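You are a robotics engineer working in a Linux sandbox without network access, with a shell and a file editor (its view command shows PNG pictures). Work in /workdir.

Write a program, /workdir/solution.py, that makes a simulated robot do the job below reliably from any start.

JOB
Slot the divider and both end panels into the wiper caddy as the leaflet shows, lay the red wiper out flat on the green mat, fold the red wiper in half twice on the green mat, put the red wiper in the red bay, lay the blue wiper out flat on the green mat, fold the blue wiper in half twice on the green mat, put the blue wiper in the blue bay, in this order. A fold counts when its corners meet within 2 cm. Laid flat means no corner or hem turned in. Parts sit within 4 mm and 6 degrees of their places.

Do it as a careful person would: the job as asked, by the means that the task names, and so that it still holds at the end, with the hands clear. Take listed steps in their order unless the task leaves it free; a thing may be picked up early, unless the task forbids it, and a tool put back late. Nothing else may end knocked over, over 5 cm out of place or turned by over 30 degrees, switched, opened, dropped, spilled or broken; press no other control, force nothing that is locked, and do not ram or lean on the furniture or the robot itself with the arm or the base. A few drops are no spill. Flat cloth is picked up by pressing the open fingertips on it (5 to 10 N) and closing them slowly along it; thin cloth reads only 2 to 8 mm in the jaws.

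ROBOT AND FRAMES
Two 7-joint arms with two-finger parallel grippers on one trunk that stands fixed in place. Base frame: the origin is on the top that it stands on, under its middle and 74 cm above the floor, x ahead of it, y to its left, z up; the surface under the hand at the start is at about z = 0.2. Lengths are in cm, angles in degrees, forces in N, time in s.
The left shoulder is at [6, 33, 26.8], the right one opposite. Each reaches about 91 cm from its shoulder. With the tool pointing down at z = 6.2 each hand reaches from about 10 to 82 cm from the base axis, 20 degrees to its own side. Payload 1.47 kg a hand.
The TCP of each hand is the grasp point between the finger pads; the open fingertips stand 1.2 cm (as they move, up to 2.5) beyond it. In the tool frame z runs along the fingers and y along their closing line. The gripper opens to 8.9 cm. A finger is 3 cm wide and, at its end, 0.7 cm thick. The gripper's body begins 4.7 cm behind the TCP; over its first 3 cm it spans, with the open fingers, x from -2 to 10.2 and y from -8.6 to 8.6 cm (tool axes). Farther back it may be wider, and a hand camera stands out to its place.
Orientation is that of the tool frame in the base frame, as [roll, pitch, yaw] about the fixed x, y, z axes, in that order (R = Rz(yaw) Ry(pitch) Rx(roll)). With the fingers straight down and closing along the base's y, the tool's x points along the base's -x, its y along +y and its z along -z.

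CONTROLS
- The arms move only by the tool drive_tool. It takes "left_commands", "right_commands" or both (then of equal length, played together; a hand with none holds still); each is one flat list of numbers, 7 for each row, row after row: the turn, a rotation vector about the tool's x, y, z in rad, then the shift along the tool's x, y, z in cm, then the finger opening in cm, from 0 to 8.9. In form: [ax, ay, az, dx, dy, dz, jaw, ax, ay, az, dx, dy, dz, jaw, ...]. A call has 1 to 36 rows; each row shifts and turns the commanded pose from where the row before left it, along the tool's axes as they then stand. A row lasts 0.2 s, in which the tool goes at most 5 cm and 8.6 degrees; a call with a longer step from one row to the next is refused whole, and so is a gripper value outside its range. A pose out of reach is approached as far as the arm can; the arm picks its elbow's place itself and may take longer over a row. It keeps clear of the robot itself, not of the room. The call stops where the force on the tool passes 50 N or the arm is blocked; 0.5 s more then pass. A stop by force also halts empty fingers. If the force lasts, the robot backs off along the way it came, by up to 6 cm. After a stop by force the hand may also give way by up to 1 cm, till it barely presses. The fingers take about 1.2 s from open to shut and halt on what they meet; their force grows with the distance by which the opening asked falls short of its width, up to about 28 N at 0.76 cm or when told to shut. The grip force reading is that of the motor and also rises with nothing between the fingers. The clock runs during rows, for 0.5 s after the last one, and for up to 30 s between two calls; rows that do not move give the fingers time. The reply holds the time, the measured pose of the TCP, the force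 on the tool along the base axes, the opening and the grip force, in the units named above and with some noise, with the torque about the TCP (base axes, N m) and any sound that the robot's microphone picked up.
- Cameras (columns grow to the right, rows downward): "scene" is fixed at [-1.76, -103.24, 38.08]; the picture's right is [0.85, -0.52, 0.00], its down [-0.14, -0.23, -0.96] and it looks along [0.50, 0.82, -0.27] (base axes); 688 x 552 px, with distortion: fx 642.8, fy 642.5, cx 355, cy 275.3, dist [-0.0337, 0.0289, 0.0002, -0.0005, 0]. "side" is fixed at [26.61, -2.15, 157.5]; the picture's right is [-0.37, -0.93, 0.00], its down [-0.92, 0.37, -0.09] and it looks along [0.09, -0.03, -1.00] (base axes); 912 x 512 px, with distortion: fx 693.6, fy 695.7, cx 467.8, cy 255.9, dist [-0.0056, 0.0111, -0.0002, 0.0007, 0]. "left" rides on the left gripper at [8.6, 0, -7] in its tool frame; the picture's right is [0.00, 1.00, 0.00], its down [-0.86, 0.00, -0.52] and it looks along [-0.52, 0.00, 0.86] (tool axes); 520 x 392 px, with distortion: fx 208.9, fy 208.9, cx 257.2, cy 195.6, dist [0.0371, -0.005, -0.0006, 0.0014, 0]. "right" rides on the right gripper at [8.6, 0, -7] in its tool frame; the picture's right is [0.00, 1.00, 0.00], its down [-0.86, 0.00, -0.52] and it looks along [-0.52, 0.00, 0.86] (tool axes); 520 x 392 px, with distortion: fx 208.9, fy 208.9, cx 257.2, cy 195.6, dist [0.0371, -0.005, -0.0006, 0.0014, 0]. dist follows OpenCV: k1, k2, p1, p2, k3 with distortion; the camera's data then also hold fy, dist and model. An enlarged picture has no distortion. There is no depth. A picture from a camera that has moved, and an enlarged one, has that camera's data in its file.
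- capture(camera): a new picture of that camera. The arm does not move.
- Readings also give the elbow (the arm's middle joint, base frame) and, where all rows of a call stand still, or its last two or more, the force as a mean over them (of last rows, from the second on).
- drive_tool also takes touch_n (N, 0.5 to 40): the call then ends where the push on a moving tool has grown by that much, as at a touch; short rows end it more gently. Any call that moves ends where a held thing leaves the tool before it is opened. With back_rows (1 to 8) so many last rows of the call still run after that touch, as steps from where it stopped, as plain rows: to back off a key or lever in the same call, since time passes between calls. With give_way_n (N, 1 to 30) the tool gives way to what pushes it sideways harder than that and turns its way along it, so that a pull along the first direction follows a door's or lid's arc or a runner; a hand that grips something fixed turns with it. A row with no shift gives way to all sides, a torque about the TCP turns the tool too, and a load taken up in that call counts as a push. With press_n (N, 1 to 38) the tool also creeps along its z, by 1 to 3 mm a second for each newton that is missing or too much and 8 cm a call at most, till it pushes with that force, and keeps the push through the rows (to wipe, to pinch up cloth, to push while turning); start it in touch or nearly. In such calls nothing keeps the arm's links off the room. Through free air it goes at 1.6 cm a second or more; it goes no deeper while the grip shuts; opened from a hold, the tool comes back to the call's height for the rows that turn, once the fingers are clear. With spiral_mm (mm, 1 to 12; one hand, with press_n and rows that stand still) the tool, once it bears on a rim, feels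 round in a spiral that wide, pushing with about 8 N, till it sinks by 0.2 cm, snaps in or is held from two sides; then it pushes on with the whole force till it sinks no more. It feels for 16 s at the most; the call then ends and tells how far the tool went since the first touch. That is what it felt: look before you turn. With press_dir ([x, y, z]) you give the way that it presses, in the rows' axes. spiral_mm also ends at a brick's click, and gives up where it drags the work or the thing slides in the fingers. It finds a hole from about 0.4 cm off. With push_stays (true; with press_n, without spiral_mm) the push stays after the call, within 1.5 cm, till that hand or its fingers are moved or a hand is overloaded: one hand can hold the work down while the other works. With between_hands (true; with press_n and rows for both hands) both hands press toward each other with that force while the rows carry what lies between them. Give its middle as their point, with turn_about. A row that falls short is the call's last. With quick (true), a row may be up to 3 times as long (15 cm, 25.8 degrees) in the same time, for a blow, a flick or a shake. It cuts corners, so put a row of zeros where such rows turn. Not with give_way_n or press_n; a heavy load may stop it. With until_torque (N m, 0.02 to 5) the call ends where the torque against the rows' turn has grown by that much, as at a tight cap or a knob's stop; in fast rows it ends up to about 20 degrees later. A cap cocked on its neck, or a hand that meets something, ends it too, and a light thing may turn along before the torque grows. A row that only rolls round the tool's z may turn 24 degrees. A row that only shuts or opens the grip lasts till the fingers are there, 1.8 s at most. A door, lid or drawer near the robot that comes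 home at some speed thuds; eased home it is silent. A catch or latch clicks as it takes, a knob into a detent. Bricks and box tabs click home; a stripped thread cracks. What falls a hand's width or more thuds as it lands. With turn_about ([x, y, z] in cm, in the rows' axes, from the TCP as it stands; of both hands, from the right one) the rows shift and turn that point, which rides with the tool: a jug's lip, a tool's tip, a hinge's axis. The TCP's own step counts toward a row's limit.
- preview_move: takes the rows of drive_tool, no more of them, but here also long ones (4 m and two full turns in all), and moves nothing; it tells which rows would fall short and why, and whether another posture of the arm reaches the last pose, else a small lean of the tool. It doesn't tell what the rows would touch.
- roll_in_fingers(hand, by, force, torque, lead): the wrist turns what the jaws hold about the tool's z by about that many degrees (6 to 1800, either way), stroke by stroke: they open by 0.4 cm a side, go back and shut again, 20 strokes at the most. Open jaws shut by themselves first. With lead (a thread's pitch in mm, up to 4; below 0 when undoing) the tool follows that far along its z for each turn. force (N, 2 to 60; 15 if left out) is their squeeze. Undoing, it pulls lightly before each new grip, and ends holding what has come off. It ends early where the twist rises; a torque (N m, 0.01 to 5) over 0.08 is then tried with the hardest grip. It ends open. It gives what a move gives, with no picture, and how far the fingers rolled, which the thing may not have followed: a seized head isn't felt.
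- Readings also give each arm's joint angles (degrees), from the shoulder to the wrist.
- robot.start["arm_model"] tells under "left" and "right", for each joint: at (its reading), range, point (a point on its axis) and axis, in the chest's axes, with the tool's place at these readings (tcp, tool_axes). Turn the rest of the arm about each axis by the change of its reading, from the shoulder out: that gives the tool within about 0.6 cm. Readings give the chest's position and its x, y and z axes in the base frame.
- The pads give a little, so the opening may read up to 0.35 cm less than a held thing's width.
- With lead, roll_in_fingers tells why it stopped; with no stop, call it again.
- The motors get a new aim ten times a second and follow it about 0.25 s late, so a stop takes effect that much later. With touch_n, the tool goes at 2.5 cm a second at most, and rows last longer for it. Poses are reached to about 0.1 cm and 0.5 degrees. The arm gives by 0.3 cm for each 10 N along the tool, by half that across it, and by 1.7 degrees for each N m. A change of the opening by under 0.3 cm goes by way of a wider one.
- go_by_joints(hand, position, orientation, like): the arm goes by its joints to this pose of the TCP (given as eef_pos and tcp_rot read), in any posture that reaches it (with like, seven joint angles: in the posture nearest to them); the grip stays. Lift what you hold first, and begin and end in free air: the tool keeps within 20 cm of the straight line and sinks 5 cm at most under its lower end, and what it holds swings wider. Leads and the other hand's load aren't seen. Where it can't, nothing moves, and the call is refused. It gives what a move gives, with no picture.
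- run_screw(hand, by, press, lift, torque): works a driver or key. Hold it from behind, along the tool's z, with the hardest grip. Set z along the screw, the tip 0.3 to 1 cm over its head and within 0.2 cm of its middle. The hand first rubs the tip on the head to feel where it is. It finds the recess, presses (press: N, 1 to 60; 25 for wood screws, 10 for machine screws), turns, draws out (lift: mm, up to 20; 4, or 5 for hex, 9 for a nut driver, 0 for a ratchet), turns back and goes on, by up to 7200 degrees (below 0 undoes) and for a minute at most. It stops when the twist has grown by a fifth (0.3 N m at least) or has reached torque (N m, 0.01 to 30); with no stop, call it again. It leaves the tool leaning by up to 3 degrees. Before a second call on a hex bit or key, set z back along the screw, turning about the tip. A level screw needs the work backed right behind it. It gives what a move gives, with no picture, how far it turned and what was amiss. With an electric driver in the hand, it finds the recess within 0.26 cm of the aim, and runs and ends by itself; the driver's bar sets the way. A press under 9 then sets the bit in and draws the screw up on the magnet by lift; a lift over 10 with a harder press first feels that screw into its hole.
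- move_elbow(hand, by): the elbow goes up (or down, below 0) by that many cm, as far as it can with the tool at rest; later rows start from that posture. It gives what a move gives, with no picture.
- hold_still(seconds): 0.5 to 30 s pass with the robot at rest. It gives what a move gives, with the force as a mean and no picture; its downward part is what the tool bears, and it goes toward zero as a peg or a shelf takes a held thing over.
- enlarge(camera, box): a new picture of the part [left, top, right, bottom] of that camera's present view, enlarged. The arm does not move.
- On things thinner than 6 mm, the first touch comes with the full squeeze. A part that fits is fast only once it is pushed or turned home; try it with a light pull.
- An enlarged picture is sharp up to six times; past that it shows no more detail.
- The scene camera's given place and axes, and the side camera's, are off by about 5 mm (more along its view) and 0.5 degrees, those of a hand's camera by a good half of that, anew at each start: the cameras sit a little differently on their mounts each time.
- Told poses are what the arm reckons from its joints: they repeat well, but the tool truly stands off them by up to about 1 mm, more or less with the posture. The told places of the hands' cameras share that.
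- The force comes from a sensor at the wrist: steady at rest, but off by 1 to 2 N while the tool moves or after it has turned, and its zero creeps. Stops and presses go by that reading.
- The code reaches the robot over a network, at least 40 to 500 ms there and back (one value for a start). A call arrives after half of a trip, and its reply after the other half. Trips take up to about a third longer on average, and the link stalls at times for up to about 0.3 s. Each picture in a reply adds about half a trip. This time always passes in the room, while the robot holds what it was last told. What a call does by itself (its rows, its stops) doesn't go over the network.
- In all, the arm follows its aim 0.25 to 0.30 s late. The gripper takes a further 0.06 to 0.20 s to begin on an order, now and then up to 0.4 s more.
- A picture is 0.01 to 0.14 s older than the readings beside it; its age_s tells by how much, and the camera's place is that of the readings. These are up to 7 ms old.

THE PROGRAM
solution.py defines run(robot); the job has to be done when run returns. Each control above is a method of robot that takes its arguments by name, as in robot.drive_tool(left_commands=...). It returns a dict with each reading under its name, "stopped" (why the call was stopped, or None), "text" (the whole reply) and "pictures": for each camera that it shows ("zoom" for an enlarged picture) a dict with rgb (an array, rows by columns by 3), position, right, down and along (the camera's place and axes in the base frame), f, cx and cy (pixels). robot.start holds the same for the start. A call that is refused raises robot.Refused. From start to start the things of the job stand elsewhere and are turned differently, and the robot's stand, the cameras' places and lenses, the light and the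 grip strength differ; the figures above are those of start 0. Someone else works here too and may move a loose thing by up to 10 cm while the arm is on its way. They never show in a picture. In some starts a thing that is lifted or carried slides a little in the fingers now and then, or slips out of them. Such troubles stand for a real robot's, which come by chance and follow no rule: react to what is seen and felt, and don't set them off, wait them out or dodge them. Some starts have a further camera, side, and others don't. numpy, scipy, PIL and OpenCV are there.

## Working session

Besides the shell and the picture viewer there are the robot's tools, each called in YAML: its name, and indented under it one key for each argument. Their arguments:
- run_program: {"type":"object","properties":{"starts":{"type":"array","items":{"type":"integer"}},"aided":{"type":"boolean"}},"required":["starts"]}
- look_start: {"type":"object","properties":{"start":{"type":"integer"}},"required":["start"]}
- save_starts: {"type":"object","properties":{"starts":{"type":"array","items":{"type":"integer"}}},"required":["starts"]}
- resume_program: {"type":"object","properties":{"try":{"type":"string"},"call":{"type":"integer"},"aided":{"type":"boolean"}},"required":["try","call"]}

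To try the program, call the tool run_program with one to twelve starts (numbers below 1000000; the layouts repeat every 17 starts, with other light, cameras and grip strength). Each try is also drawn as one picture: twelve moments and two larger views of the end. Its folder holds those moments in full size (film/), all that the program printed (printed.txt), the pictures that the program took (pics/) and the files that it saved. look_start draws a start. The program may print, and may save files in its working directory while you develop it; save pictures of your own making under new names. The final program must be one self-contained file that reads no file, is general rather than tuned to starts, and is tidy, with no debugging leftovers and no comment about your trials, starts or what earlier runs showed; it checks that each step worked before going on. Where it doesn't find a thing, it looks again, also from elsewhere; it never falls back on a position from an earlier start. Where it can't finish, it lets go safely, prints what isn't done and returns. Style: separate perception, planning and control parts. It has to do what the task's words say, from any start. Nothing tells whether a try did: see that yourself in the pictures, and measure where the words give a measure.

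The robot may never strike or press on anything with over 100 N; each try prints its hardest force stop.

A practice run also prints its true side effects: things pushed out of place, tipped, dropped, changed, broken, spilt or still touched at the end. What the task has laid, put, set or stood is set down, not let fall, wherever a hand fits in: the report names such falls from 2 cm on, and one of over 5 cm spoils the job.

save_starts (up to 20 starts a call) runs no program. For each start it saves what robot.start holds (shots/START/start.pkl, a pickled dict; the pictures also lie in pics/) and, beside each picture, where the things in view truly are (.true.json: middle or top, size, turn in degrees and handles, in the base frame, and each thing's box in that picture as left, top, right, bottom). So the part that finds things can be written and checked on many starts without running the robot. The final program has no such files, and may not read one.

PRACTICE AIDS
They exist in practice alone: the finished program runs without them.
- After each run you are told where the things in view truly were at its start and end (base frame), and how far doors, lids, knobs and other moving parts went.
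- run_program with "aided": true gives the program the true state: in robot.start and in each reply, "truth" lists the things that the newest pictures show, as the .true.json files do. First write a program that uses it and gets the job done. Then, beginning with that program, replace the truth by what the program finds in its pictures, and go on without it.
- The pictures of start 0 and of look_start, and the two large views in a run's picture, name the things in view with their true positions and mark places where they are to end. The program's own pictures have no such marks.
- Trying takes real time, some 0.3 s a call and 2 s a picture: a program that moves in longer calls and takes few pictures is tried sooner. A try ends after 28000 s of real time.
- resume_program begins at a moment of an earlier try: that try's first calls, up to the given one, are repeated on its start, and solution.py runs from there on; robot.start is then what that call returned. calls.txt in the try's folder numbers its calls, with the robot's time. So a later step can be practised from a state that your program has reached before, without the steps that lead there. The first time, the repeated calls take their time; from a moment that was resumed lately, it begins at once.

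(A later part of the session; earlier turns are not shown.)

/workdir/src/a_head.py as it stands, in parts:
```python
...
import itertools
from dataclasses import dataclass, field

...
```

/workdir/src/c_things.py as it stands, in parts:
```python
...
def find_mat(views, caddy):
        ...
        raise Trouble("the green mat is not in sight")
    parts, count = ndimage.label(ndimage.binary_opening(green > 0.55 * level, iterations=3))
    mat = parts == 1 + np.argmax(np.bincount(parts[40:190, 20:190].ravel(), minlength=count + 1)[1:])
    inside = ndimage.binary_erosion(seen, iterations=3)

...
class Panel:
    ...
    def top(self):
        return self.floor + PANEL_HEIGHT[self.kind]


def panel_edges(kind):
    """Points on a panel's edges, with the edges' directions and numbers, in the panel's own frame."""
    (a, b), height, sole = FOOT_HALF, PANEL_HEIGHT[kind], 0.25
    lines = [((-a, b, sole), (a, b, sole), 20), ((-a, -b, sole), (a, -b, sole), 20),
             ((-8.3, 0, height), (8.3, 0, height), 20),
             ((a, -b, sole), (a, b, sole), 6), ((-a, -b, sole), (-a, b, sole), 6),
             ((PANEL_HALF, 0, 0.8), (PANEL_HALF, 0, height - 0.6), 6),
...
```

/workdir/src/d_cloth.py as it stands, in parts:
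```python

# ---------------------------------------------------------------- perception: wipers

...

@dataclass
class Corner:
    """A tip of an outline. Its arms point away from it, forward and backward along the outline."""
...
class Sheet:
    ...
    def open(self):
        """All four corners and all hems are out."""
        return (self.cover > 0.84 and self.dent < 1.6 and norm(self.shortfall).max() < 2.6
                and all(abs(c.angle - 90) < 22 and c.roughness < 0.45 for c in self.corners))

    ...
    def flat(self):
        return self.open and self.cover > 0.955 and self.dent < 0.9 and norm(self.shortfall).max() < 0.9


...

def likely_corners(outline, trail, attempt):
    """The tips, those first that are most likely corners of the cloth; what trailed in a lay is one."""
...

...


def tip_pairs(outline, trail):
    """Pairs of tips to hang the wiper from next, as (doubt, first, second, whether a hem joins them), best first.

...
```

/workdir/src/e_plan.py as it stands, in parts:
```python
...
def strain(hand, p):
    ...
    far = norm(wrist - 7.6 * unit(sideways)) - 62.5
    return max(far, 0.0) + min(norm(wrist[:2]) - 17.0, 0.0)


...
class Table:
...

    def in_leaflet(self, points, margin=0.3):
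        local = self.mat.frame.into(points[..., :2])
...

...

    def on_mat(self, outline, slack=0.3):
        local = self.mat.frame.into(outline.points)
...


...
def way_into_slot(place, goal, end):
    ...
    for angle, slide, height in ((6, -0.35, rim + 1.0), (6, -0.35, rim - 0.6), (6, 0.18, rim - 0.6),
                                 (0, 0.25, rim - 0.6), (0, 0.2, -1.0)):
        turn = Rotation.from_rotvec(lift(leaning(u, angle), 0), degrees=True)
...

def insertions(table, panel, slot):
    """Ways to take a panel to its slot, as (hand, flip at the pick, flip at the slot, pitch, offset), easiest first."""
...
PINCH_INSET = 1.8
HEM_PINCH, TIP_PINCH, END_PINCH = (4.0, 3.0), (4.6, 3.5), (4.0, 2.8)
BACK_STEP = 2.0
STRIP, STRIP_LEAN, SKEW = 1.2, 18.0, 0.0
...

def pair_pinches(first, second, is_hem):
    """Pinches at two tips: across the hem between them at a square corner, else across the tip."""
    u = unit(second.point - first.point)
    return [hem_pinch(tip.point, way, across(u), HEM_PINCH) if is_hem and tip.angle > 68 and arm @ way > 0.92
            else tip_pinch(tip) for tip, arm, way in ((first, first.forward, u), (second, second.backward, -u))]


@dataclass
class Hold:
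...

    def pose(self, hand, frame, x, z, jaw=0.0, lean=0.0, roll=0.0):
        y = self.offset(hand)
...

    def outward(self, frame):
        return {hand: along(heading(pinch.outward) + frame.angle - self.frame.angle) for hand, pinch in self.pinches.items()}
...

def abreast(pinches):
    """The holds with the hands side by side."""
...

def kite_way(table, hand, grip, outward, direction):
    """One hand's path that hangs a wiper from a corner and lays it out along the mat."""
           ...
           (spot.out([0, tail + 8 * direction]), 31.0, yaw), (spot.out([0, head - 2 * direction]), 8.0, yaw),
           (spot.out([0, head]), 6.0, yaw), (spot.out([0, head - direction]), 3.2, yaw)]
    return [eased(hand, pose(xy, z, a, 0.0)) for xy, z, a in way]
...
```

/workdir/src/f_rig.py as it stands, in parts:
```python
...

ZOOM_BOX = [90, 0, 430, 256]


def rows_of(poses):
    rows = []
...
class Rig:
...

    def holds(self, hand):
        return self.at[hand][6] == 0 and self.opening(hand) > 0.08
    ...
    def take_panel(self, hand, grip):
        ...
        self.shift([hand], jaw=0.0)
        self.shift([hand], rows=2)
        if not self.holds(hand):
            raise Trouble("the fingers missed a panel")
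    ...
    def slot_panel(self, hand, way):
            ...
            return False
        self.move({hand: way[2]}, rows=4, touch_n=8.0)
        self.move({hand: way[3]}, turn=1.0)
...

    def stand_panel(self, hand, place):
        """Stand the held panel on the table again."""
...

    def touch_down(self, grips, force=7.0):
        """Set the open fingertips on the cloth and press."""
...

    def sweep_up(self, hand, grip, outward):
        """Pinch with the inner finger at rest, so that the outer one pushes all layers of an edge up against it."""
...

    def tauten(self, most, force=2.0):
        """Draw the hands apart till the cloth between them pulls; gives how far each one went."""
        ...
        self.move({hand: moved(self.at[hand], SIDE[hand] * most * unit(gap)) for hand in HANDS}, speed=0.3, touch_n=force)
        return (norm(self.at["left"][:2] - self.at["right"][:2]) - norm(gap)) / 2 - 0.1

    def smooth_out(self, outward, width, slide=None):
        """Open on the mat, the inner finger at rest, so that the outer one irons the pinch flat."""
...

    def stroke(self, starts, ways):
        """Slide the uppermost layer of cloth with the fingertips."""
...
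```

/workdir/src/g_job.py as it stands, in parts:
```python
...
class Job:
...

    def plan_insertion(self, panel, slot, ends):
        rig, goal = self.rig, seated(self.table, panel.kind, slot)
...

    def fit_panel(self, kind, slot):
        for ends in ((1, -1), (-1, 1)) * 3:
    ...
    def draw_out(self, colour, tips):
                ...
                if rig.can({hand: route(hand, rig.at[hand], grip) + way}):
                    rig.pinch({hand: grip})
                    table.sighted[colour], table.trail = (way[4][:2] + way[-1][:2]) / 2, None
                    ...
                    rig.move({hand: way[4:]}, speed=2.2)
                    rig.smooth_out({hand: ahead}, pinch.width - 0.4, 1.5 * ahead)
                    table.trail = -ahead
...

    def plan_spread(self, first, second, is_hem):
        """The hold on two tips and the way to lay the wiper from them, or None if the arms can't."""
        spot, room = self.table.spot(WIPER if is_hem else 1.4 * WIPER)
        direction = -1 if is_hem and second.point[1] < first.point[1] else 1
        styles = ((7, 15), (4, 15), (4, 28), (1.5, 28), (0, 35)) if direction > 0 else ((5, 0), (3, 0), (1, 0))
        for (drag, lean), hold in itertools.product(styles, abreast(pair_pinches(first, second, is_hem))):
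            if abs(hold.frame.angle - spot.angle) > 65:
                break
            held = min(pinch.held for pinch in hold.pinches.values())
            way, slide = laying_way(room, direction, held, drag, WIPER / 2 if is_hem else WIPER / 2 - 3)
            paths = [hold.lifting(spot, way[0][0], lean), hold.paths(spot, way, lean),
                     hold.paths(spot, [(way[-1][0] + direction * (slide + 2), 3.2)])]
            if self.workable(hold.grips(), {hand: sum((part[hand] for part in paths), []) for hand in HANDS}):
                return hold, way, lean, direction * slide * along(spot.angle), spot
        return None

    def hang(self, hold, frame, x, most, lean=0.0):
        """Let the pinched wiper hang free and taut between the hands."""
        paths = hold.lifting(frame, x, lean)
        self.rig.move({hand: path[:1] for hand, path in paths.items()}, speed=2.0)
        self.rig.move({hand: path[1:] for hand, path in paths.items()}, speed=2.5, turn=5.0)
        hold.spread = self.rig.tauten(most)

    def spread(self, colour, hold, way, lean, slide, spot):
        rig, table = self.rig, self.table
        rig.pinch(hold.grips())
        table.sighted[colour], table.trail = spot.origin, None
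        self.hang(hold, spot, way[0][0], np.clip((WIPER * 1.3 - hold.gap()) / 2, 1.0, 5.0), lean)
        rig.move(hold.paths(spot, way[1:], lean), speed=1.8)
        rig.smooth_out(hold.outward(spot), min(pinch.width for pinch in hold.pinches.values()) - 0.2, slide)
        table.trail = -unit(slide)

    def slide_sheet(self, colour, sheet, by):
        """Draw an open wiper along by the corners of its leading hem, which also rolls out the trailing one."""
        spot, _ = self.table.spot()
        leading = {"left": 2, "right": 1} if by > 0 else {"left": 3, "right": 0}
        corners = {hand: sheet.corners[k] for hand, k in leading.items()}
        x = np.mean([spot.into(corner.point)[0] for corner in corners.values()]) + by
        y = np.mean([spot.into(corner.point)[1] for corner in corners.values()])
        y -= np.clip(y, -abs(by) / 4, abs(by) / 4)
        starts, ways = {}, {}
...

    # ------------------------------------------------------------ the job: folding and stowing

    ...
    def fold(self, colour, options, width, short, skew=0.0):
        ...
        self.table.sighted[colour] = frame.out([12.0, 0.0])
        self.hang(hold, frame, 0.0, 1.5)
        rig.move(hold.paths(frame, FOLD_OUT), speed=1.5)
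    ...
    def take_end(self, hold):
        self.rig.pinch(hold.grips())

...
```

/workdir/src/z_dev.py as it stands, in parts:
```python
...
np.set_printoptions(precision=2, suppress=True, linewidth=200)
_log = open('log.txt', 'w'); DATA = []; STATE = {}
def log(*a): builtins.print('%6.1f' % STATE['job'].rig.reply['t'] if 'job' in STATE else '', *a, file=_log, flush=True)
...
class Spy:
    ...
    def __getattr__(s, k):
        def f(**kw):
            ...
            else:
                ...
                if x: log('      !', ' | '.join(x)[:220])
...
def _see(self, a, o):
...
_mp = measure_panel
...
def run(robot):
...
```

View /workdir/v/a.png

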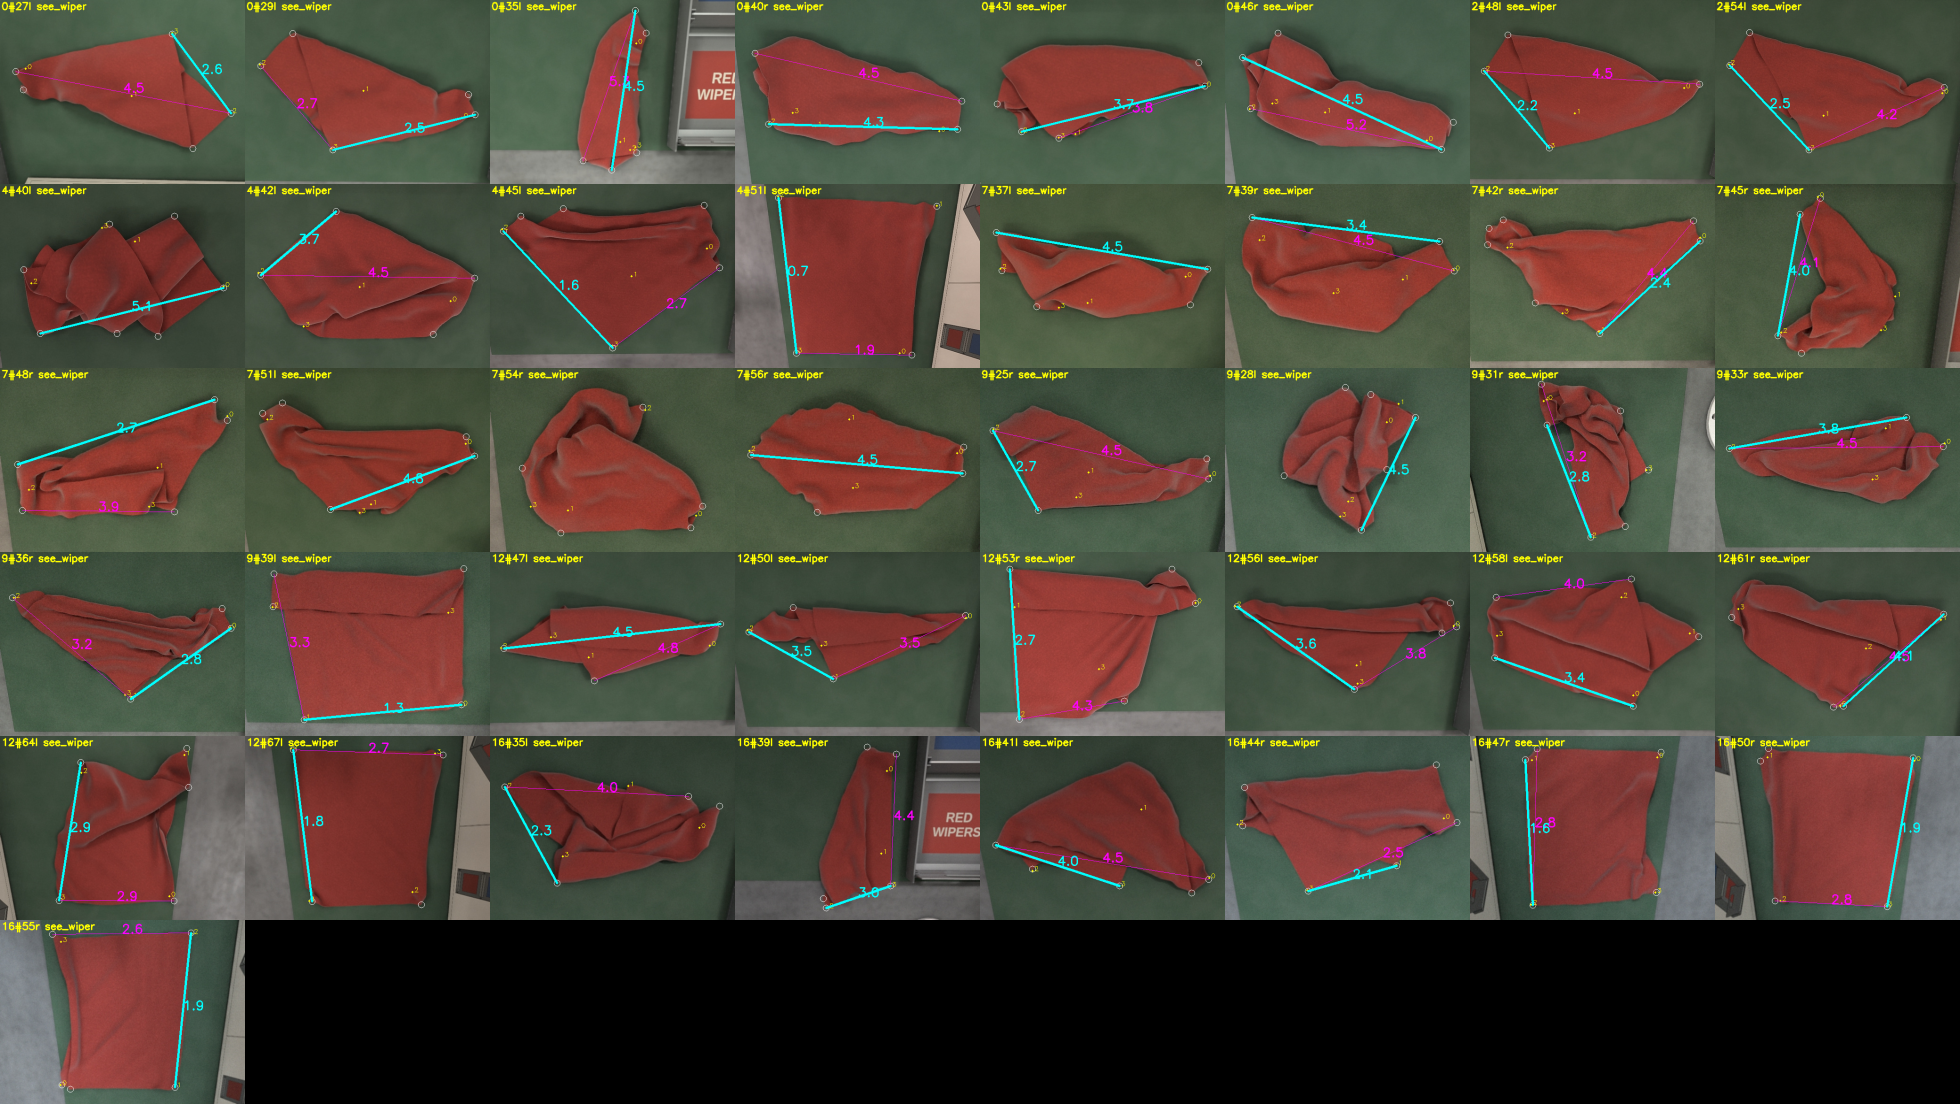

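```bash
cd /workdir; python - <<'EOF'
def sub(p, a, b, new):
    s=open(p).read(); i=s.index(a); j=s.index(b, i) if b else len(s); open(p,'w').write(s[:i]+new+s[j:])
def rep(p, a, b):
    s=open(p).read(); assert s.count(a)==1,(p,a,s.count(a)); open(p,'w').write(s.replace(a,b))
C,E,F,G='src/c_things.py','src/e_plan.py','src/f_rig.py','src/g_job.py'
rep(C,'''    parts, count = ndimage.label(ndimage.binary_opening(green > 0.55 * level, iterations=3))
    mat = parts == 1 + np.argmax(np.bincount(parts[40:190, 20:190].ravel(), minlength=count + 1)[1:])
''','''    parts, count = ndimage.label(ndimage.binary_opening(green > 0.55 * level, iterations=3))
    mat = np.isin(parts, 1 + np.flatnonzero(np.bincount(parts[40:230, 20:190].ravel(), minlength=count + 1)[1:] > 400))
''')
rep(C,'''        return self.floor + PANEL_HEIGHT[self.kind]
''','''        return self.floor + PANEL_HEIGHT[self.kind]

    def ridge(self):
        """Points along its upper edge."""
        return lift(self.frame.out([[u, 0.0] for u in np.linspace(-PANEL_HALF, PANEL_HALF, 25)]), self.top)

    def distance(self, other):
        return norm(self.ridge()[:, None, :2] - other.ridge()[:, :2]).min()
''')
rep(E,'norm(wrist[:2]) - 17.0','norm(wrist[:2]) - 19.0')
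rep(E,'''@dataclass
class Table:''','''def fouls(p, points, margin=0.4):
    """Whether any of the points lies in the hand."""
    x, y, z = attitude(p).inv().apply(points - p[:3]).T
    tip = p[6] / 2 + 0.7
    half = np.interp(-z, [-2.5, 1.5, 4.7], [tip, tip + 2.6, 6.3 + 0.26 * p[6]])
    body = (z < 2.5 + margin) & (np.abs(x) < 2 + margin) & (np.abs(y) < half + margin)
    return bool((body | ((z < margin - 4.7) & (x > 0) & (x < 12) & (np.abs(y) < 2.5 + margin))).any())


@dataclass
class Table:''')
rep(E,"def in_leaflet(self, points, margin=0.3):","def in_leaflet(self, points, margin=0.6):")
rep(E,"def on_mat(self, outline, slack=0.3):","def on_mat(self, outline, slack=0.6):")
rep(E,"(0, 0.25, rim - 0.6), (0, 0.2, -1.0)):","(0, 0.2, rim - 0.6), (0, 0.0, rim - 0.9), (0, 0.0, -1.0)):")
sub(E,'def insertions(table','# ------','''def set_aside(table, panel, others):
    """The panel as it would stand at the freest place of the mat."""
    mat, (low, high) = table.mat.frame, table.free_span()
    places = [Panel(panel.kind, Frame(mat.out([x, y]), mat.angle + turn))
              for x in (11.0, 17.0) for y in np.arange(low + 12, high - 8, 4.0) for turn in (0, 90)]
    return max(places, key=lambda place: min(15.0, *map(place.distance, others)) - norm(place.frame.origin - panel.frame.origin) / 20)


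def transfers(table, panel, goal, others):
    """Ways to take a panel to a goal, as (hand, flip at the pick, flip at the goal, pitch, offset), easiest first."""
    ways = []
    for hand, take, put, (pitch, offset) in itertools.product(HANDS, (0, 180), (0, 180), PANEL_HOLDS):
        ends = panel_grip(hand, panel, take, pitch, offset), panel_grip(hand, goal, put, pitch, offset)
        if (all(table.roomy(p, caddy=False) and twist(hand, p) < 160 and abs(strain(hand, p)) < 4 for p in ends)
                and not any(fouls(ends[0], other.ridge()) for other in others)):
            cost = (abs(pitch) / 6 + abs(offset) / 2 + abs(ends[0][3] - ends[1][3]) / 90 + 3 * (hand == "left")
                    + sum(abs(strain(hand, p)) + max(0, twist(hand, p) - 110) / 15 for p in ends))
            ways.append((cost, (hand, take, put, pitch, offset)))
    return [way for _, way in sorted(ways, key=lambda way: way[0])]


''')
rep(E,"(4.0, 3.0), (4.6, 3.5), (4.0, 2.8)\nBACK_STEP = 2.0","(4.2, 3.0), (4.4, 3.3), (4.0, 2.8)\nBACK_STEP = 1.5")
rep(E,'''@dataclass
class Pinch:''','''def rolled(p, tilt):
    """The pose, tilted about its fingertips."""
    q = p.copy()
    q[4:6] += tilt
    q[:3] += TIP * (attitude(p).apply([0, 0, 1.0]) - attitude(q).apply([0, 0, 1.0]))
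    return q


@dataclass
class Pinch:''')
sub(E,'def pair_pinches','@dataclass','''def pair_pinches(first, second, is_hem):
    """Pinches at two tips: across the hem between them at a square corner, else across the tip."""
    u = unit(second.point - first.point)
    return [hem_pinch(tip.point, arm, side * across(arm), HEM_PINCH) if is_hem and tip.angle > 68 and arm @ u * side > 0.87
            else tip_pinch(tip) for tip, arm, side in ((first, first.forward, 1), (second, second.backward, -1))]


''')
sub(E,'    def pose(self, hand, frame','    def outward','''    def pose(self, hand, frame, x, z, lean=0.0, jaw=0.0):
        y = self.offset(hand)
        tilt = leaning(along(frame.angle + 90), np.sign(y) * self.pinches[hand].splay) + leaning(along(frame.angle), lean)
        return fingertips_at(hand, frame.out([x, y]), z, self.yaws[hand] + frame.angle - self.frame.angle, jaw, tilt)

    def paths(self, frame, way):
        """The hands' paths that take the held edge through (x, z) or (x, z, lean) in a frame."""
        return {hand: [self.pose(hand, frame, *stage) for stage in way] for hand in HANDS}

    def grips(self):
        return {hand: self.pose(hand, self.frame, 0.0, TIP_ON_CLOTH, jaw=pinch.width) for hand, pinch in self.pinches.items()}

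    def lifting(self, frame, x, lean=0.0):
        """From the pinch to hanging free over a place."""
        between = Frame((self.frame.origin + frame.origin) / 2, (self.frame.angle + frame.angle) / 2)
        stages = (self.frame, 0.0, 7.0), (between, 0.0, 18.0), (frame, 0.0, 30.0), (frame, x, 30.0, lean)
        return {hand: [self.pose(hand, *stage) for stage in stages] for hand in HANDS}

''')
sub(E,'def abreast','def kite_way','''def abreast(pinches, angle):
    """The holds that come side by side when turned to an angle, each with the way that their edge then faces."""
    found = []
    for direction, (right, left) in ((1, pinches), (-1, pinches[::-1])):
        turn = float(wrap(heading(left.place - right.place) - 90 - angle))
        if abs(turn) < 105 and norm(left.place - right.place) > 9:
            frame = Frame((left.place + right.place) / 2, angle + turn)
            found += [(hold, direction) for hold in holds(frame, {"left": left, "right": right})]
    return sorted(found, key=lambda option: abs(option[0].frame.angle - angle) - 15 * option[1])


def laying_ways(room, direction, is_hem):
    """Ways (x, z, lean) to lower a hanging wiper and draw it along the mat, longest drag first."""
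    length = WIPER - HEM_PINCH[1]
    if direction > 0:
        end = room - 2.5 - BACK_STEP if is_hem else 8.0
        styles = [(room - 4 - length - drag, end, lean, -16.0 * is_hem) for drag, lean in ((4, 8), (4, 22), (1, 22), (-2, 30))]
    else:
        land = 1.2 - room
        styles = [(land, land + length + drag, 0.0, 0.0) for drag in (4.5, 2.5, 0.5, -2.5)]
    return [[(direction * x, z, lean) for x, z, lean in
             ((land, 30.0, first), (land, 26.5, first), (land + 4, 24.0, first), (end + BACK_STEP - 2.5, 9.0, last),
              (end + BACK_STEP, 6.0, last), (end, 3.4, last))] for land, end, first, last in styles]


''')
rep(E,"(spot.out([0, head]), 6.0, yaw), (spot.out([0, head - direction]), 3.2, yaw)]","(spot.out([0, head]), 6.0, yaw), (spot.out([0, head - 2 * direction]), 3.4, yaw)]")

rep(F,'''    def holds(self, hand):''','''    def wrench(self, hand):
        """The force (N) and the torque (N cm) on a tool."""
        return np.array([self.reply[hand + "_force"], 100 * np.asarray(self.reply[hand + "_moment"])])

    def holds(self, hand):''')
sub(F,'        self.move({hand: way[2]}, rows=4','    def stand_panel','''        free, bottom = self.wrench(hand), way[-1]
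        self.move({hand: way[2]}, rows=4, touch_n=8.0)
        self.move({hand: way[3:5]}, turn=1.0)
        for _ in range(5):
            self.move({hand: bottom}, speed=0.4, touch_n=7.0, **DESCENT)
            to_go = self.at[hand][2] - bottom[2] - 1.0
            if not 0.4 < to_go < 3.9:
                break
            ease = np.clip(0.02 * (self.wrench(hand) - free)[0, :2], -0.15, 0.15)
            self.shift([hand], ease, dz=0.1)
            bottom = moved(self.at[hand], z=bottom[2])
        return to_go < 0.8

''')
rep(F,"ZOOM_BOX = [90, 0, 430, 256]\n","ZOOM_BOX = [90, 0, 430, 256]\nDESCENT = {}\nLEVEL, PRESS, SHUT_ROWS = True, 7.0, 1\n")
sub(F,'    def touch_down','    def sweep_up','''    def lopsided(self, hand, free):
        """Toward the finger that bears more of the push; of length 1 if it bears all."""
        force, torque = self.wrench(hand) - free
        centre = (across(torque[:2]) - TIP * force[:2]) / max(force[2], 3.0)
        closing = along(self.at[hand][3] + 90)
        return closing * (centre @ closing) / (self.at[hand][6] / 2 + 0.35)

    def touch_down(self, grips, force=7.0, level=False):
        """Set the fingertips on the cloth and press; if asked, roll the hand till both bear on it."""
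        self.travel({hand: moved(p, dz=6.0) for hand, p in grips.items()})
        free = {hand: self.wrench(hand) for hand in grips}
        self.move({hand: [moved(p, dz=1.5), p] for hand, p in grips.items()}, speed=2.5, rows=2)
        self.shift(grips, rows=3, press_n=force)
        for angle in (2.0, 2.0, 1.5, 1.5):
            loads = {hand: self.lopsided(hand, free[hand]) for hand in grips}
            if not level or max(map(norm, loads.values())) < 0.6:
                break
            self.move({hand: rolled(self.at[hand], leaning(-unit(load), angle * (norm(load) > 0.6)))
                       for hand, load in loads.items()}, rows=2, press_n=force)

    def pinch(self, grips, outward):
        """Pinch up the cloth; a hand that comes up empty tries again a little farther in."""
        for deeper, wider in ((0.0, 0.0), (0.5, -0.6), (1.6, 1.4)):
            self.touch_down({hand: moved(p, -deeper * outward[hand], jaw=p[6] + wider) for hand, p in grips.items()}, PRESS, LEVEL)
            self.shift(grips, dz=-0.01, jaw=0.0, rows=SHUT_ROWS, press_n=PRESS)
            grips = {hand: grips[hand] for hand in self.empty_handed(grips)}
            if not grips:
                return
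            self.shift(grips, dz=2.0, jaw=3.0)
        raise Trouble("the pinch missed the cloth")

    def empty_handed(self, hands):
        """Lift a little; gives the hands that hold nothing."""
        self.shift(hands, rows=2)
        with contextlib.suppress(Trouble):
            self.shift(hands, dz=1.2, rows=3)
        return [hand for hand in hands if not self.holds(hand)]

''')
sub(F,'        self.shift([hand], rows=2)\n        self.check_pinch([hand])','    def tauten','''        if self.empty_handed([hand]):
            raise Trouble("the pinch missed the cloth")

''')
rep(F,"def tauten(self, most, force=2.0):","def tauten(self, most, force=2.5):")
rep(F,'''        return (norm(self.at["left"][:2] - self''','''        if not all(self.holds(hand) for hand in HANDS):
            raise Trouble("the wiper slipped from a hand")
        return (norm(self.at["left"][:2] - self''')
sub(F,'    def smooth_out','    def stroke','''    def release_cloth(self, hands):
        self.shift(hands, jaw=3.0, rows=4)
        self.shift(hands, dz=6.0)

    def smooth_out(self, outward, width):
        """Open on the mat, the inner finger at rest, so that the outer one irons the pinch flat."""
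        self.shift(outward, rows=3, press_n=4.0)
        self.move({hand: moved(self.at[hand], way * width / 2, jaw=width) for hand, way in outward.items()},
                  rows=10, press_n=4.0)
        self.shift(outward, dz=6.0)

''')

sub(G,'    def plan_insertion','    def fit_panel','''    def plan_transfer(self, panel, goal, others, ends):
        """The hand, its hold on the panel, its pose at the pick and its way to the goal."""
        rig = self.rig
        for (hand, take, put, pitch, offset), end in itertools.product(transfers(self.table, panel, goal, others), ends):
            pick, place = panel_grip(hand, panel, take, pitch, offset), panel_grip(hand, goal, put, pitch, offset)
            way = way_into_slot(place, goal, end) if end else [place]
            rig.make_room(hand, [pick, place])
            if rig.can({hand: route(hand, rig.at[hand], pick) + route(hand, pick, way[0], place[2] + CARRY_OVER) + way[1:]}):
                return hand, (take, pitch, offset), pick, way
        return None

    def pick_up(self, panel, hand, hold, pick, way):
        """Look at the panel once more and take it; gives the pose of the pick."""
        panel = self.inspect(hand, panel, pick[3])
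        if panel.score < 0.42:
            raise Trouble(f"the {panel.kind} has been moved")
        pick = panel_grip(hand, panel, *hold)
        self.rig.make_room(hand, [pick, way[0]])
        self.rig.take_panel(hand, pick)
        return pick

    def clear_round(self, panel, others):
        """Stand the nearest of the other panels elsewhere."""
        for other in sorted(others, key=panel.distance):
            rest = [p for p in [panel, *others] if p is not other]
            plan = panel.distance(other) < 10 and self.plan_transfer(other, set_aside(self.table, other, rest), rest, (0,))
            if plan:
                self.pick_up(other, *plan)
                self.rig.stand_panel(plan[0], plan[3][0])
                return
        raise Trouble(f"the {panel.kind} is out of reach")

    def insert(self, kind, slot, ends):
        rig, panel = self.rig, self.choose_panel(kind, slot)
        others, self.loose = [p for p in self.loose if p is not panel and p.score > 0.42], []
        plan = self.plan_transfer(panel, seated(self.table, kind, slot), others, ends)
        if plan is None:
            self.clear_round(panel, others)
            return
        hand, way, pick = plan[0], plan[3], self.pick_up(panel, *plan)
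        if not rig.slot_panel(hand, way):
            rig.stand_panel(hand, pick)
            raise Trouble(f"the {kind} does not go into its slot")
        rig.release_panel(hand)
        self.loose = others

''')
rep(G,"rig.pinch({hand: grip})","rig.pinch({hand: grip}, {hand: pinch.outward})")
rep(G,"rig.smooth_out({hand: ahead}, pinch.width - 0.4, 1.5 * ahead)","rig.release_cloth([hand])")
sub(G,'    def plan_spread','    # ------------------------------------------------------------ the job: folding','''    def plan_spread(self, first, second, is_hem):
        """The hold on two tips, the way to lay the wiper from them and its frame; None if the arms can't."""
        spot, room = self.table.spot(WIPER if is_hem else 1.4 * WIPER)
        options = abreast(pair_pinches(first, second, is_hem), spot.angle)
        for style, (hold, direction) in itertools.product(range(4), options):
            hold.spread, grips = 0.0, None
            grips = hold.grips()
            if any(norm(p[4:6]) > 1 for p in grips.values()):
                continue
            way = laying_ways(room, direction if is_hem else 1, is_hem)[style]
            lifting = hold.lifting(spot, way[0][0], way[0][2])
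            hold.spread = max(0.0, (24.0 if is_hem else 32.0) - hold.gap()) / 2
            laying = hold.paths(spot, way)
            if self.workable(grips, {hand: lifting[hand] + laying[hand] for hand in HANDS}):
                return hold, way, spot
        return None

    def hang(self, hold, frame, x, lean=0.0):
        """Let the pinched wiper hang free and taut between the hands."""
        most, hold.spread = hold.spread + 2.0, 0.0
        paths = hold.lifting(frame, x, lean)
        self.rig.move({hand: path[:1] for hand, path in paths.items()}, speed=2.0)
        self.rig.move({hand: path[1:] for hand, path in paths.items()}, speed=2.5, turn=5.0)
        hold.spread = self.rig.tauten(most)

    def spread(self, colour, hold, way, spot):
        rig, table = self.rig, self.table
        rig.pinch(replace(hold, spread=0.0).grips(), hold.outward(hold.frame))
        table.sighted[colour], table.trail = spot.origin, None
        self.hang(hold, spot, way[0][0], way[0][2])
        rig.move(hold.paths(spot, way[1:]), speed=1.8)
        rig.release_cloth(HANDS)
        table.trail = np.sign(way[0][0]) * along(spot.angle)

    def slide_sheet(self, colour, sheet, by):
        """Draw an open wiper along by the corners of its leading hem, which also rolls out the trailing one."""
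        spot, _ = self.table.spot()
        leading = {"left": 2, "right": 1} if by > 0 else {"left": 3, "right": 0}
        starts = {}
        for hand, corner in ((hand, sheet.corners[k]) for hand, k in leading.items()):
            yaw = spot.angle + SIDE[hand] * (20 if by > 0 else 180)
            starts[hand] = fingertips_at(hand, corner.point + 2.9 * corner.inward, TIP_ON_CLOTH, yaw, 0.4)
        aside = np.clip(-spot.into(sheet.frame.origin)[1], -abs(by) / 4, abs(by) / 4)
        for part in (1.0, 0.7):
            way = part * np.array([by, aside]) @ spot.axes
            ends = {hand: eased(hand, moved(p, way)) for hand, p in starts.items()}
            if self.workable(starts, {hand: [ends[hand]] for hand in HANDS}):
                self.rig.stroke(starts, ends)
                self.table.sighted[colour] = sheet.frame.origin + way
                return
        raise Trouble("the hem of the wiper is out of reach")

    def slide_for(self, sheet):
        """How far to slide a wiper that lies open and square, to centre it or to roll out a hem; 0 if that is no use."""
        (spot, room), trail = self.table.spot(), self.table.trail
        if not sheet.open or abs(sheet.frame.angle - spot.angle) > 12:
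            return 0.0
        x = spot.into([corner.point for corner in sheet.corners])[:, 0]
        if sheet.flat:
            by = 0.3 - x.mean()
        elif trail is not None and sheet.size[1] > WIPER - 1.5:
            by = np.sign(trail[0]) * np.clip(2 * norm(sheet.shortfall).max() + 2.0, 3.0, 6.5)
        else:
            return 0.0
        by = np.clip(by, -room - 3.5 - x.min(), room - 0.4 - x.max())
        return by if abs(by) > 0.9 else 0.0

    def hang_and_lay(self, colour, outline, setbacks):
        """Lay the wiper anew from two tips, or else from one; after a setback from other tips than before."""
        for _, *pair in tip_pairs(outline, self.table.trail)[setbacks:setbacks + 4]:
            plan = self.plan_spread(*pair)
            if plan:
                self.spread(colour, *plan)
                return
        self.draw_out(colour, likely_corners(outline, self.table.trail, setbacks))

    def flatten(self, colour, rounds=24):
        """Work on the wiper till it lies flat on the mat; gives it as it lies."""
        table, slides, setbacks = self.table, 0, 0
        table.trail = None
        for _ in range(rounds):
            by = 0.0
            try:
                outline = self.see_wiper(colour)
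                sheet = read_sheet(outline)
                if sheet.flat and table.on_mat(outline) and abs(sheet.frame.angle - table.mat.frame.angle) < 12:
                    return sheet
                by = self.slide_for(sheet) if slides < 2 + sheet.flat else 0.0
                slides = slides + 1 if by else 0
                if by:
                    self.slide_sheet(colour, sheet, by)
                else:
                    self.hang_and_lay(colour, outline, setbacks)
                setbacks = 0
            except Trouble:
                self.let_go()
                slides, setbacks = (3, 0) if by else (slides, setbacks + 1)
        raise Trouble(f"the {colour} wiper does not come to lie flat")

''')
rep(G,"hold.spread, grips = 0.0, None\n","hold.spread = 0.0\n")
rep(G,"self.hang(hold, frame, 0.0, 1.5)","self.hang(hold, frame, 0.0)")
rep(G,"self.rig.pinch(hold.grips())","self.rig.pinch(hold.grips(), hold.outward(hold.frame))")
rep('src/a_head.py',"import dataclass, field","import dataclass, field, replace")
sub(F,'    def stroke',None,'''    def stroke(self, starts, ends):
        """Slide the uppermost layer of cloth with the fingertips."""
        self.touch_down(starts, force=4.0)
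        self.move({hand: self.at[hand] + ends[hand] - starts[hand] for hand in starts}, speed=0.5, press_n=4.0)
        self.shift(starts, dz=6.0)
''')
D='src/d_cloth.py'
sub(D,'def likely_corners','def tip_pairs','''def likely_corners(outline, trail, skip):
    """The tips, those first that are most likely corners of the cloth; what trailed in a lay is one."""
    def doubt(tip):
        offset = tip.point - outline.middle
        return tip.doubt - norm(offset) / 6 - (0 if trail is None else offset @ trail)

    tips = sorted(outline.corners(), key=doubt) or [outline.farthest(np.array([1.0, 0.0]))]
    skip %= len(tips)
    return tips[skip:] + tips[:skip]


''')
rep(D,'''        return (self.cover > 0.84 and self.dent < 1.6 and norm(self.shortfall).max() < 2.6
                and all(abs(c.angle - 90) < 22 and c.roughness < 0.45 for c in self.corners))''','''        return self.cover > 0.84 and self.dent < 2.0 and norm(self.shortfall).max() < 2.8''')
rep(D,'''        return self.open and self.cover > 0.955 and self.dent < 0.9 and norm(self.shortfall).max() < 0.9''','''        return (self.cover > 0.955 and self.dent < 0.9 and norm(self.shortfall).max() < 0.9
                and all(abs(c.angle - 90) < 22 and c.roughness < 0.45 for c in self.corners))''')
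rep(D,'"""All four corners and all hems are out."""','"""It lies spread, though a hem may be rolled or rucked."""')

Z='src/z_dev.py'
rep(Z,"DATA[-1]['colour'] = a[0]","DATA[-1]['colour'] = a[0]; DATA[-1]['trail'] = self.table.trail")
rep(Z,'''traced(Job, 'plan_insertion', lambda s, a, r: f"{r[0]}''','''traced(Job, 'plan_transfer', lambda s, a, r: r and f"{r[0]}''')
rep(Z,'''(f"lean {r[2]} land {r[1][0][0]:.1f} end''','''(f"hem {a[2]} turn {r[0].frame.angle:.0f} lean {r[1][0][2]} land {r[1][0][0]:.1f} end''')
rep(Z,"('insert', 'draw_out',","('insert', 'clear_round', 'draw_out',")
rep(Z,"traced(Rig, 'check_pinch', lambda s, a, r: {h: s.opening(h) for h in a[0]})","""def _pinched(s, a, r):
    out = ' '.join(f"{h[0]} {'MISS' if h in r else 'ok'} {s.opening(h):.2f} w {STATE['w'][h]:.1f} lop {STATE['lop'].get(h)};" for h in a[0])
    return f"level {LEVEL} press {PRESS} rows {SHUT_ROWS} :: {out}"
traced(Rig, 'empty_handed', _pinched)
_lop, _td = Rig.lopsided, Rig.touch_down
def lopsided(s, h, free):
    r = _lop(s, h, free); STATE['lop'].setdefault(h, []).append((round(float(r @ along(s.at[h][3] + 90)), 2), round(float((s.wrench(h) - free)[0, 2]), 1), round(float(s.at[h][2]), 2))); return r
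def touch_down(s, grips, *a, **k):
    STATE['lop'] = {}; STATE['w'] = {h: p[6] for h, p in grips.items()}; return _td(s, grips, *a, **k)
Rig.lopsided, Rig.touch_down = lopsided, touch_down""")
rep(Z,"                x = [l for l in","                if k == 'drive_tool': CALLS.append((STATE.get('tag'), {a: b for a, b in kw.items() if 'commands' not in a}, {a: b for a, b in r.items() if a not in ('pictures', 'truth', 'text')}))\n                x = [l for l in")
rep(Z,"DATA = []; STATE = {}","DATA = []; STATE = {}; CALLS = []")
rep(Z,"    pickle.dump(DATA, open('data.pkl', 'wb'))","    pickle.dump(DATA, open('data.pkl', 'wb')); pickle.dump(CALLS, open('calls.pkl', 'wb'))")
EOF
cat > exp/f3.py <<'EOF'
import random
def staged(rig, hold, near, steps):
    """steps: (near (outer, inner, roll), far (outer, inner, roll), rows, force)"""
    def poses(n, f, down):
        out = {}
        for h in HANDS:
            a, b, roll = n if h == near else f
            out[h] = hold.pose(h, hold.frame, (a + b) / 2, TIP_ON_CLOTH, -roll, b - a)
            if down: out[h][2] = rig.at[h][2]
        return out
    rig.touch_down(poses(*steps[0][:2], False), steps[0][3])
    for n, f, rows, force in steps[1:]:
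        if n[0] == n[1]: handpeek('before_shut', near)
        rig.move(poses(n, f, True), rows=rows, press_n=force)
    if rig.empty_handed(HANDS): raise Trouble('missed')
    handpeek('shut', near)
_take = Job.take_end
def take_end(self, hold):
    rig = self.rig
    if STATE['fold'] == 1: return _take(self, hold)
    near = min(HANDS, key=lambda h: hold.pinches[h].place[0]); d = END_PINCH[1]; F = (.8, 4.8, 0); S = (4.8, 4.8, 0); v = STATE['v']
    steps = {'V1': [((-.7, 4.8, -4), F, 0, 5), ((.9, 6.4, -4), F, 5, 5), ((.9, 6.4, 1.5), F, 4, 7), ((3.0, 5.6, 1.5), (2.8, 4.8, 0), 9, 7), ((4.8, 4.8, 2), S, 10, 7)],
             'V2': [((.6, 4.8, 0), F, 0, 7), ((2.8, 4.8, 0), (2.8, 4.8, 0), 9, 7), ((4.8, 4.8, 0), S, 9, 7)],
             'V3': [((-.6, 4.8, 5), F, 0, 7), ((2.4, 4.8, 6), (2.8, 4.8, 0), 12, 7), ((4.8, 4.8, 6), S, 10, 7)],
             'V4': [((.8, 4.8, 2.5), F, 0, 7), ((2.8, 4.8, 3), (2.8, 4.8, 0), 9, 7), ((4.8, 4.8, 3), S, 9, 7)]}[v]
    staged(rig, hold, near, [((n[0] - d, n[1] - d, n[2]), (f[0] - d, f[1] - d, f[2]), r, F) for n, f, r, F in steps])
Job.take_end = take_end
_hang = Job.hang
def hang(self, hold, *a):
    _hang(self, hold, *a)
    if STATE.get('fold') == 2: peek('hang', np.mean([self.rig.at[h][:3] for h in HANDS], 0) - [0, 0, 13], 20)
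Job.hang = hang
_mv = Rig.move
def _move(s, paths, *a, **k):
    r = _mv(s, paths, *a, **k)
    if STATE.get('tag') == 'stow' and k.get('speed') in (2.0, 1.2):
        h = next(iter(paths)); handpeek('stow_h', h)
        if k.get('speed') == 2.0 and 'turn' not in k: peek('stow_s', s.at[h][:3] - [0, 0, 8], 11)
    if STATE.get('tag') == 'insert' and k.get('touch_n') == 7.0: log('   descent', r2(s.at[next(iter(paths))][2] - next(iter(paths.values()))[2] - 1), r1(s.wrench(next(iter(paths)))))
    return r
Rig.move = _move
_pinch = Rig.pinch
def pinch(s, *a):
    global LEVEL, PRESS, SHUT_ROWS
    LEVEL, PRESS, SHUT_ROWS = RND.random() < .6, RND.choice([7.0, 9.5]), RND.choice([1, 9])
    return _pinch(s, *a)
Rig.pinch = pinch
def experiment(job):
    global RND, BACK_STEP, STRIP, STRIP_LEAN, SKEW, BAY_WAY, STRIP_INSET, DESCENT
    n = [0, 1, 2, 3, 4, 5, 6, 7, 9, 12, 14, 16].index(start_number(job)); RND = random.Random(n)
    DESCENT = {'give_way_n': 2.0} if n % 2 else {}
    log('DESCENT', DESCENT)
    job.survey(); job.assemble(); job.look_over_mat()
    for k, colour in enumerate(('red', 'blue')):
        if time.time() - T0 > 1500: return
        STATE['colour'] = colour; STATE['fold'] = 0
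        BACK_STEP = [0.0, 1.5, 2.5][(n + k) % 3]
        v = STATE['v'] = ['V1', 'V2', 'V3', 'V4'][(n + 2 * k) % 4]
        STRIP, STRIP_LEAN, SKEW, STRIP_INSET = (1.2, 19.0, 0.0, 1.7) if v == 'V2' else (0.0, 14.0, -1.3 * (v == 'V4'), 2.3)
        if (n // 4 + k) % 2: BAY_WAY = ((-7.0, 23.0), (-7.0, 16.0), (-5.0, 13.0), (2.0, 8.0), (4.6, 6.0), (4.0, 4.9))
        else: BAY_WAY = ((-13.0, 23.0), (-12.0, 16.0), (-4.0, 12.0), (2.0, 9.0), (4.6, 6.5), (4.0, 4.9))
        log('VARIANT', colour, BACK_STEP, v, BAY_WAY[0])
        try: sheet = job.flatten(colour, 12)
        except Trouble:
            sheet = read_sheet(job.see_wiper(colour))
            if not sheet.open: return
        STATE['fold'] = 1; job.fold_once(colour, sheet); o = job.see_wiper(colour); peek('fold1', lift(o.middle, 0))
        STATE['fold'] = 2; end = job.fold_again(colour, o); o = job.see_wiper(colour); peek('fold2', lift(o.middle, 0), 10)
        job.stow(colour, o, along(end.angle))
        STATE['tag'] = 'bay'; job.rig.look(job.table, job.table.caddy.out([BAY_AT[colour], 0]), 28); log('FINAL', colour, tcs(colour))
EOF
git -C /workdir status >/dev/null 2>&1; grep -n "def pose(self" -A6 old/src_027/e_plan.py | head; sh tools/mk.sh f3; cat tools/mock.py
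```

```text
233:    def pose(self, hand, frame, x, z, jaw=0.0, lean=0.0, roll=0.0):
234-        y = self.offset(hand)
235-        tilt = (leaning(along(frame.angle + 90), np.sign(y) * self.pinches[hand].splay)
236-                + leaning(along(frame.angle), lean * np.clip((z - 6) / 18, 0, 1) - roll))
237-        return fingertips_at(hand, frame.out([x, y]), z, self.yaws[hand] + frame.angle - self.frame.angle, jaw, tilt)
238-
239-    def paths(self, frame, way, lean=0.0):
ok
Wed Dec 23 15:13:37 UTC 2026
import sys,os,importlib.util; sys.path.insert(0,'/workdir/tools')
from common import *
from scipy.spatial.transform import Rotation as R
os.makedirs('/tmp/mock',exist_ok=True); os.chdir('/tmp/mock')
spec=importlib.util.spec_from_file_location('sol','/workdir/solution.py'); S=importlib.util.module_from_spec(spec); sys.modules['sol']=S; spec.loader.exec_module(S)
class Mock:
    class Refused(Exception): pass
    def __init__(s,i):
        s.start=start(i); s.T=truth(i); s.t=0; s.p={h:np.array(s.start[h+'_eef_pos']) for h in S.HANDS}; s.R={h:R.from_euler('xyz',s.start[h+'_tcp_rot'],degrees=True) for h in S.HANDS}
        s.j={h:8.9 for h in S.HANDS}; s.stage={'red':0,'blue':0}; s.cad=np.array(s.get('wiper caddy')[0]['centre'][:2]); s.cloth={}; s.held=None
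        for c in s.stage: m=np.array(s.get(c+' wiper')[0]['centre'][:2]); s.cloth[c]=m+np.array([[8,-9],[8,-2],[5,5],[-2,9],[-7,2],[-4,-6],[1,-9]])
    def get(s,n): return [t for t in s.T if t['name']==n]
    def reply(s,stop=None):
        r={'t':s.t,'stopped':stop,'text':'t: ','pictures':{}}
        for h in S.HANDS: r.update({h+'_eef_pos':s.p[h].tolist(),h+'_tcp_rot':s.R[h].as_euler('xyz',degrees=True).tolist(),h+'_opening':max(s.j[h],.22),h+'_force':[0,0,0],h+'_moment':[0,0,0],h+'_grip_force':1})
        return r
    def drive_tool(s,**k):
        for h in S.HANDS:
            if h+'_commands' in k:
                rows=np.reshape(k[h+'_commands'],(-1,7)); assert 1<=len(rows)<=36; q=3 if k.get('quick') else 1
                for r in rows:
                    assert np.linalg.norm(r[3:6])<=5*q and np.degrees(np.linalg.norm(r[:3]))<=8.6*q,r
                    s.p[h]=s.p[h]+s.R[h].apply(r[3:6]); s.R[h]=s.R[h]*R.from_rotvec(r[:3])
                    if s.j[h]>0 and r[6]==0 and s.p[h][2]>4: s.held=min([t for t in s.T if t['name'].startswith('caddy ')],key=lambda t:np.linalg.norm(t['centre'][:2]-s.p[h][:2]))
                    if s.held and s.j[h]==0 and r[6]>0: s.held.update(centre=[s.p[h][0],s.cad[1],3],yaw=90,foot_top_z=[.6,0]); s.held=None
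                    s.j[h]=r[6]
        s.t+=.2*len(rows)+.6; return s.reply()
    def preview_move(s,**k): return {'text':'every row is in reach'}
    def pic(s,h,f,cx,cy):
        ax=s.R[h].apply([[0,1,0],[-.857,0,-.515],[-.515,0,.857]]); o=s.p[h]+s.R[h].apply([8.6,0,-7]); im=np.full((392,520,3),110,np.uint8)
        def poly(P,z,col):
            P=np.array(P,float); P=P if P.shape[1]==3 else S.lift(P,z); P=np.concatenate([np.linspace(a,b,20) for a,b in zip(P,np.roll(P,-1,0))]); c=(P-o)@ax.T; c[:,2]=np.maximum(c[:,2],1)
            cv2.fillPoly(im,[np.int32(np.clip(c[:,:2]/c[:,2:]*f+[cx,cy],-9000,9000)*16)],col,cv2.LINE_AA,4)
        Q=np.array([[-1,-1],[1,-1],[1,1],[-1,1]]); poly(s.cad+[5.8,22]+Q*[25.8,32.5],.2,(55,90,60)); poly(s.cad+Q*[19.5,9.3],.6,(125,125,125))
        poly(s.cad+[-8.9,0]+Q*[5.5,6.5],.6,(170,60,50)); poly(s.cad+[8.9,0]+Q*[5.5,6.5],.6,(55,90,150))
        L=s.get('wiper caddy leaflet')[0]; F=S.Frame(np.array(L['centre'][:2]),L['yaw']%180-90); poly(S.lift(F.out(Q*[9.6,21]),[.2,20,20,.2]),0,(200,190,170))
        for t in s.T:
            if t['name'].startswith('caddy '):
                F=S.Frame(np.array(t['centre'][:2]),t['yaw']); z=t['foot_top_z'][0]; H=t['size'][2]; poly(F.out(Q*[7.5,1.4]),z+.25,(190,190,190)); poly(S.lift(F.out(Q*[8.9,0]),[z,z,z+H,z+H]),0,(90,90,90)); poly(F.out(Q*[8.9,.15]),z+H,(230,230,230))
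        for c,col in (('red',(170,60,55)),('blue',(55,90,150))): poly(s.cloth[c],.45,col)
        return dict(rgb=im,position=o,right=ax[0],down=ax[1],along=ax[2],f=f,cx=cx,cy=cy)
    def capture(s,camera): return {'pictures':{camera:s.pic(camera,209,257,196)}}
    def enlarge(s,camera,box):
        if camera=='scene': camera='left'
        k=520/(box[2]-box[0]); return {'pictures':{'zoom':s.pic(camera,209*k,(257-box[0])*k,(196-box[1])*k)}}
M=Mock(int(sys.argv[1])); Q=np.array([[-1,-1],[1,-1],[1,1],[-1,1.]])
def hook(name,fn,before=False):
    if not hasattr(S.Job,name): return
    f=getattr(S.Job,name)
    def g(self,*a,**k):
        if before: fn(self,a,None)
        r=f(self,*a,**k)
        if not before: fn(self,a,r)
        return r
    setattr(S.Job,name,g)
def setc(c,P): M.cloth[c]=P; M.last=c
sp=lambda j:j.table.spot()[0]
hook('draw_out',lambda j,a,r:setc(a[0],j.table.mat.frame.out([[15,0],[8.5,-25],[15,-37],[21.5,-25]])))
def spr(j,a,r):
    n=M.stage[a[0]]; M.stage[a[0]]+=1
    setc(a[0],sp(j).out([[[-9,0],[9,-18],[9,18]],Q*[12.5,13.75]+[-4,0],Q*13.75+[-3,0],Q*13.75][min(n,3) if n!=1 else 1]))
hook('spread',spr)
hook('slide_sheet',lambda j,a,r:setc(a[0],M.cloth[a[0]]+[a[2],0]))
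hook('landed_end',lambda j,a,r:setc(a[0],a[2].out((Q+[1,0])*[7,a[3]/2])),True)
hook('fold_once',lambda j,a,r:setc(a[0],r.out((Q+[1,0])*[6.9,13.75])))
hook('fold_again',lambda j,a,r:setc(a[0],r.out((Q+[1,0])*[6.9,6.9])))
S.run(M); print(open('log.txt').read())
```

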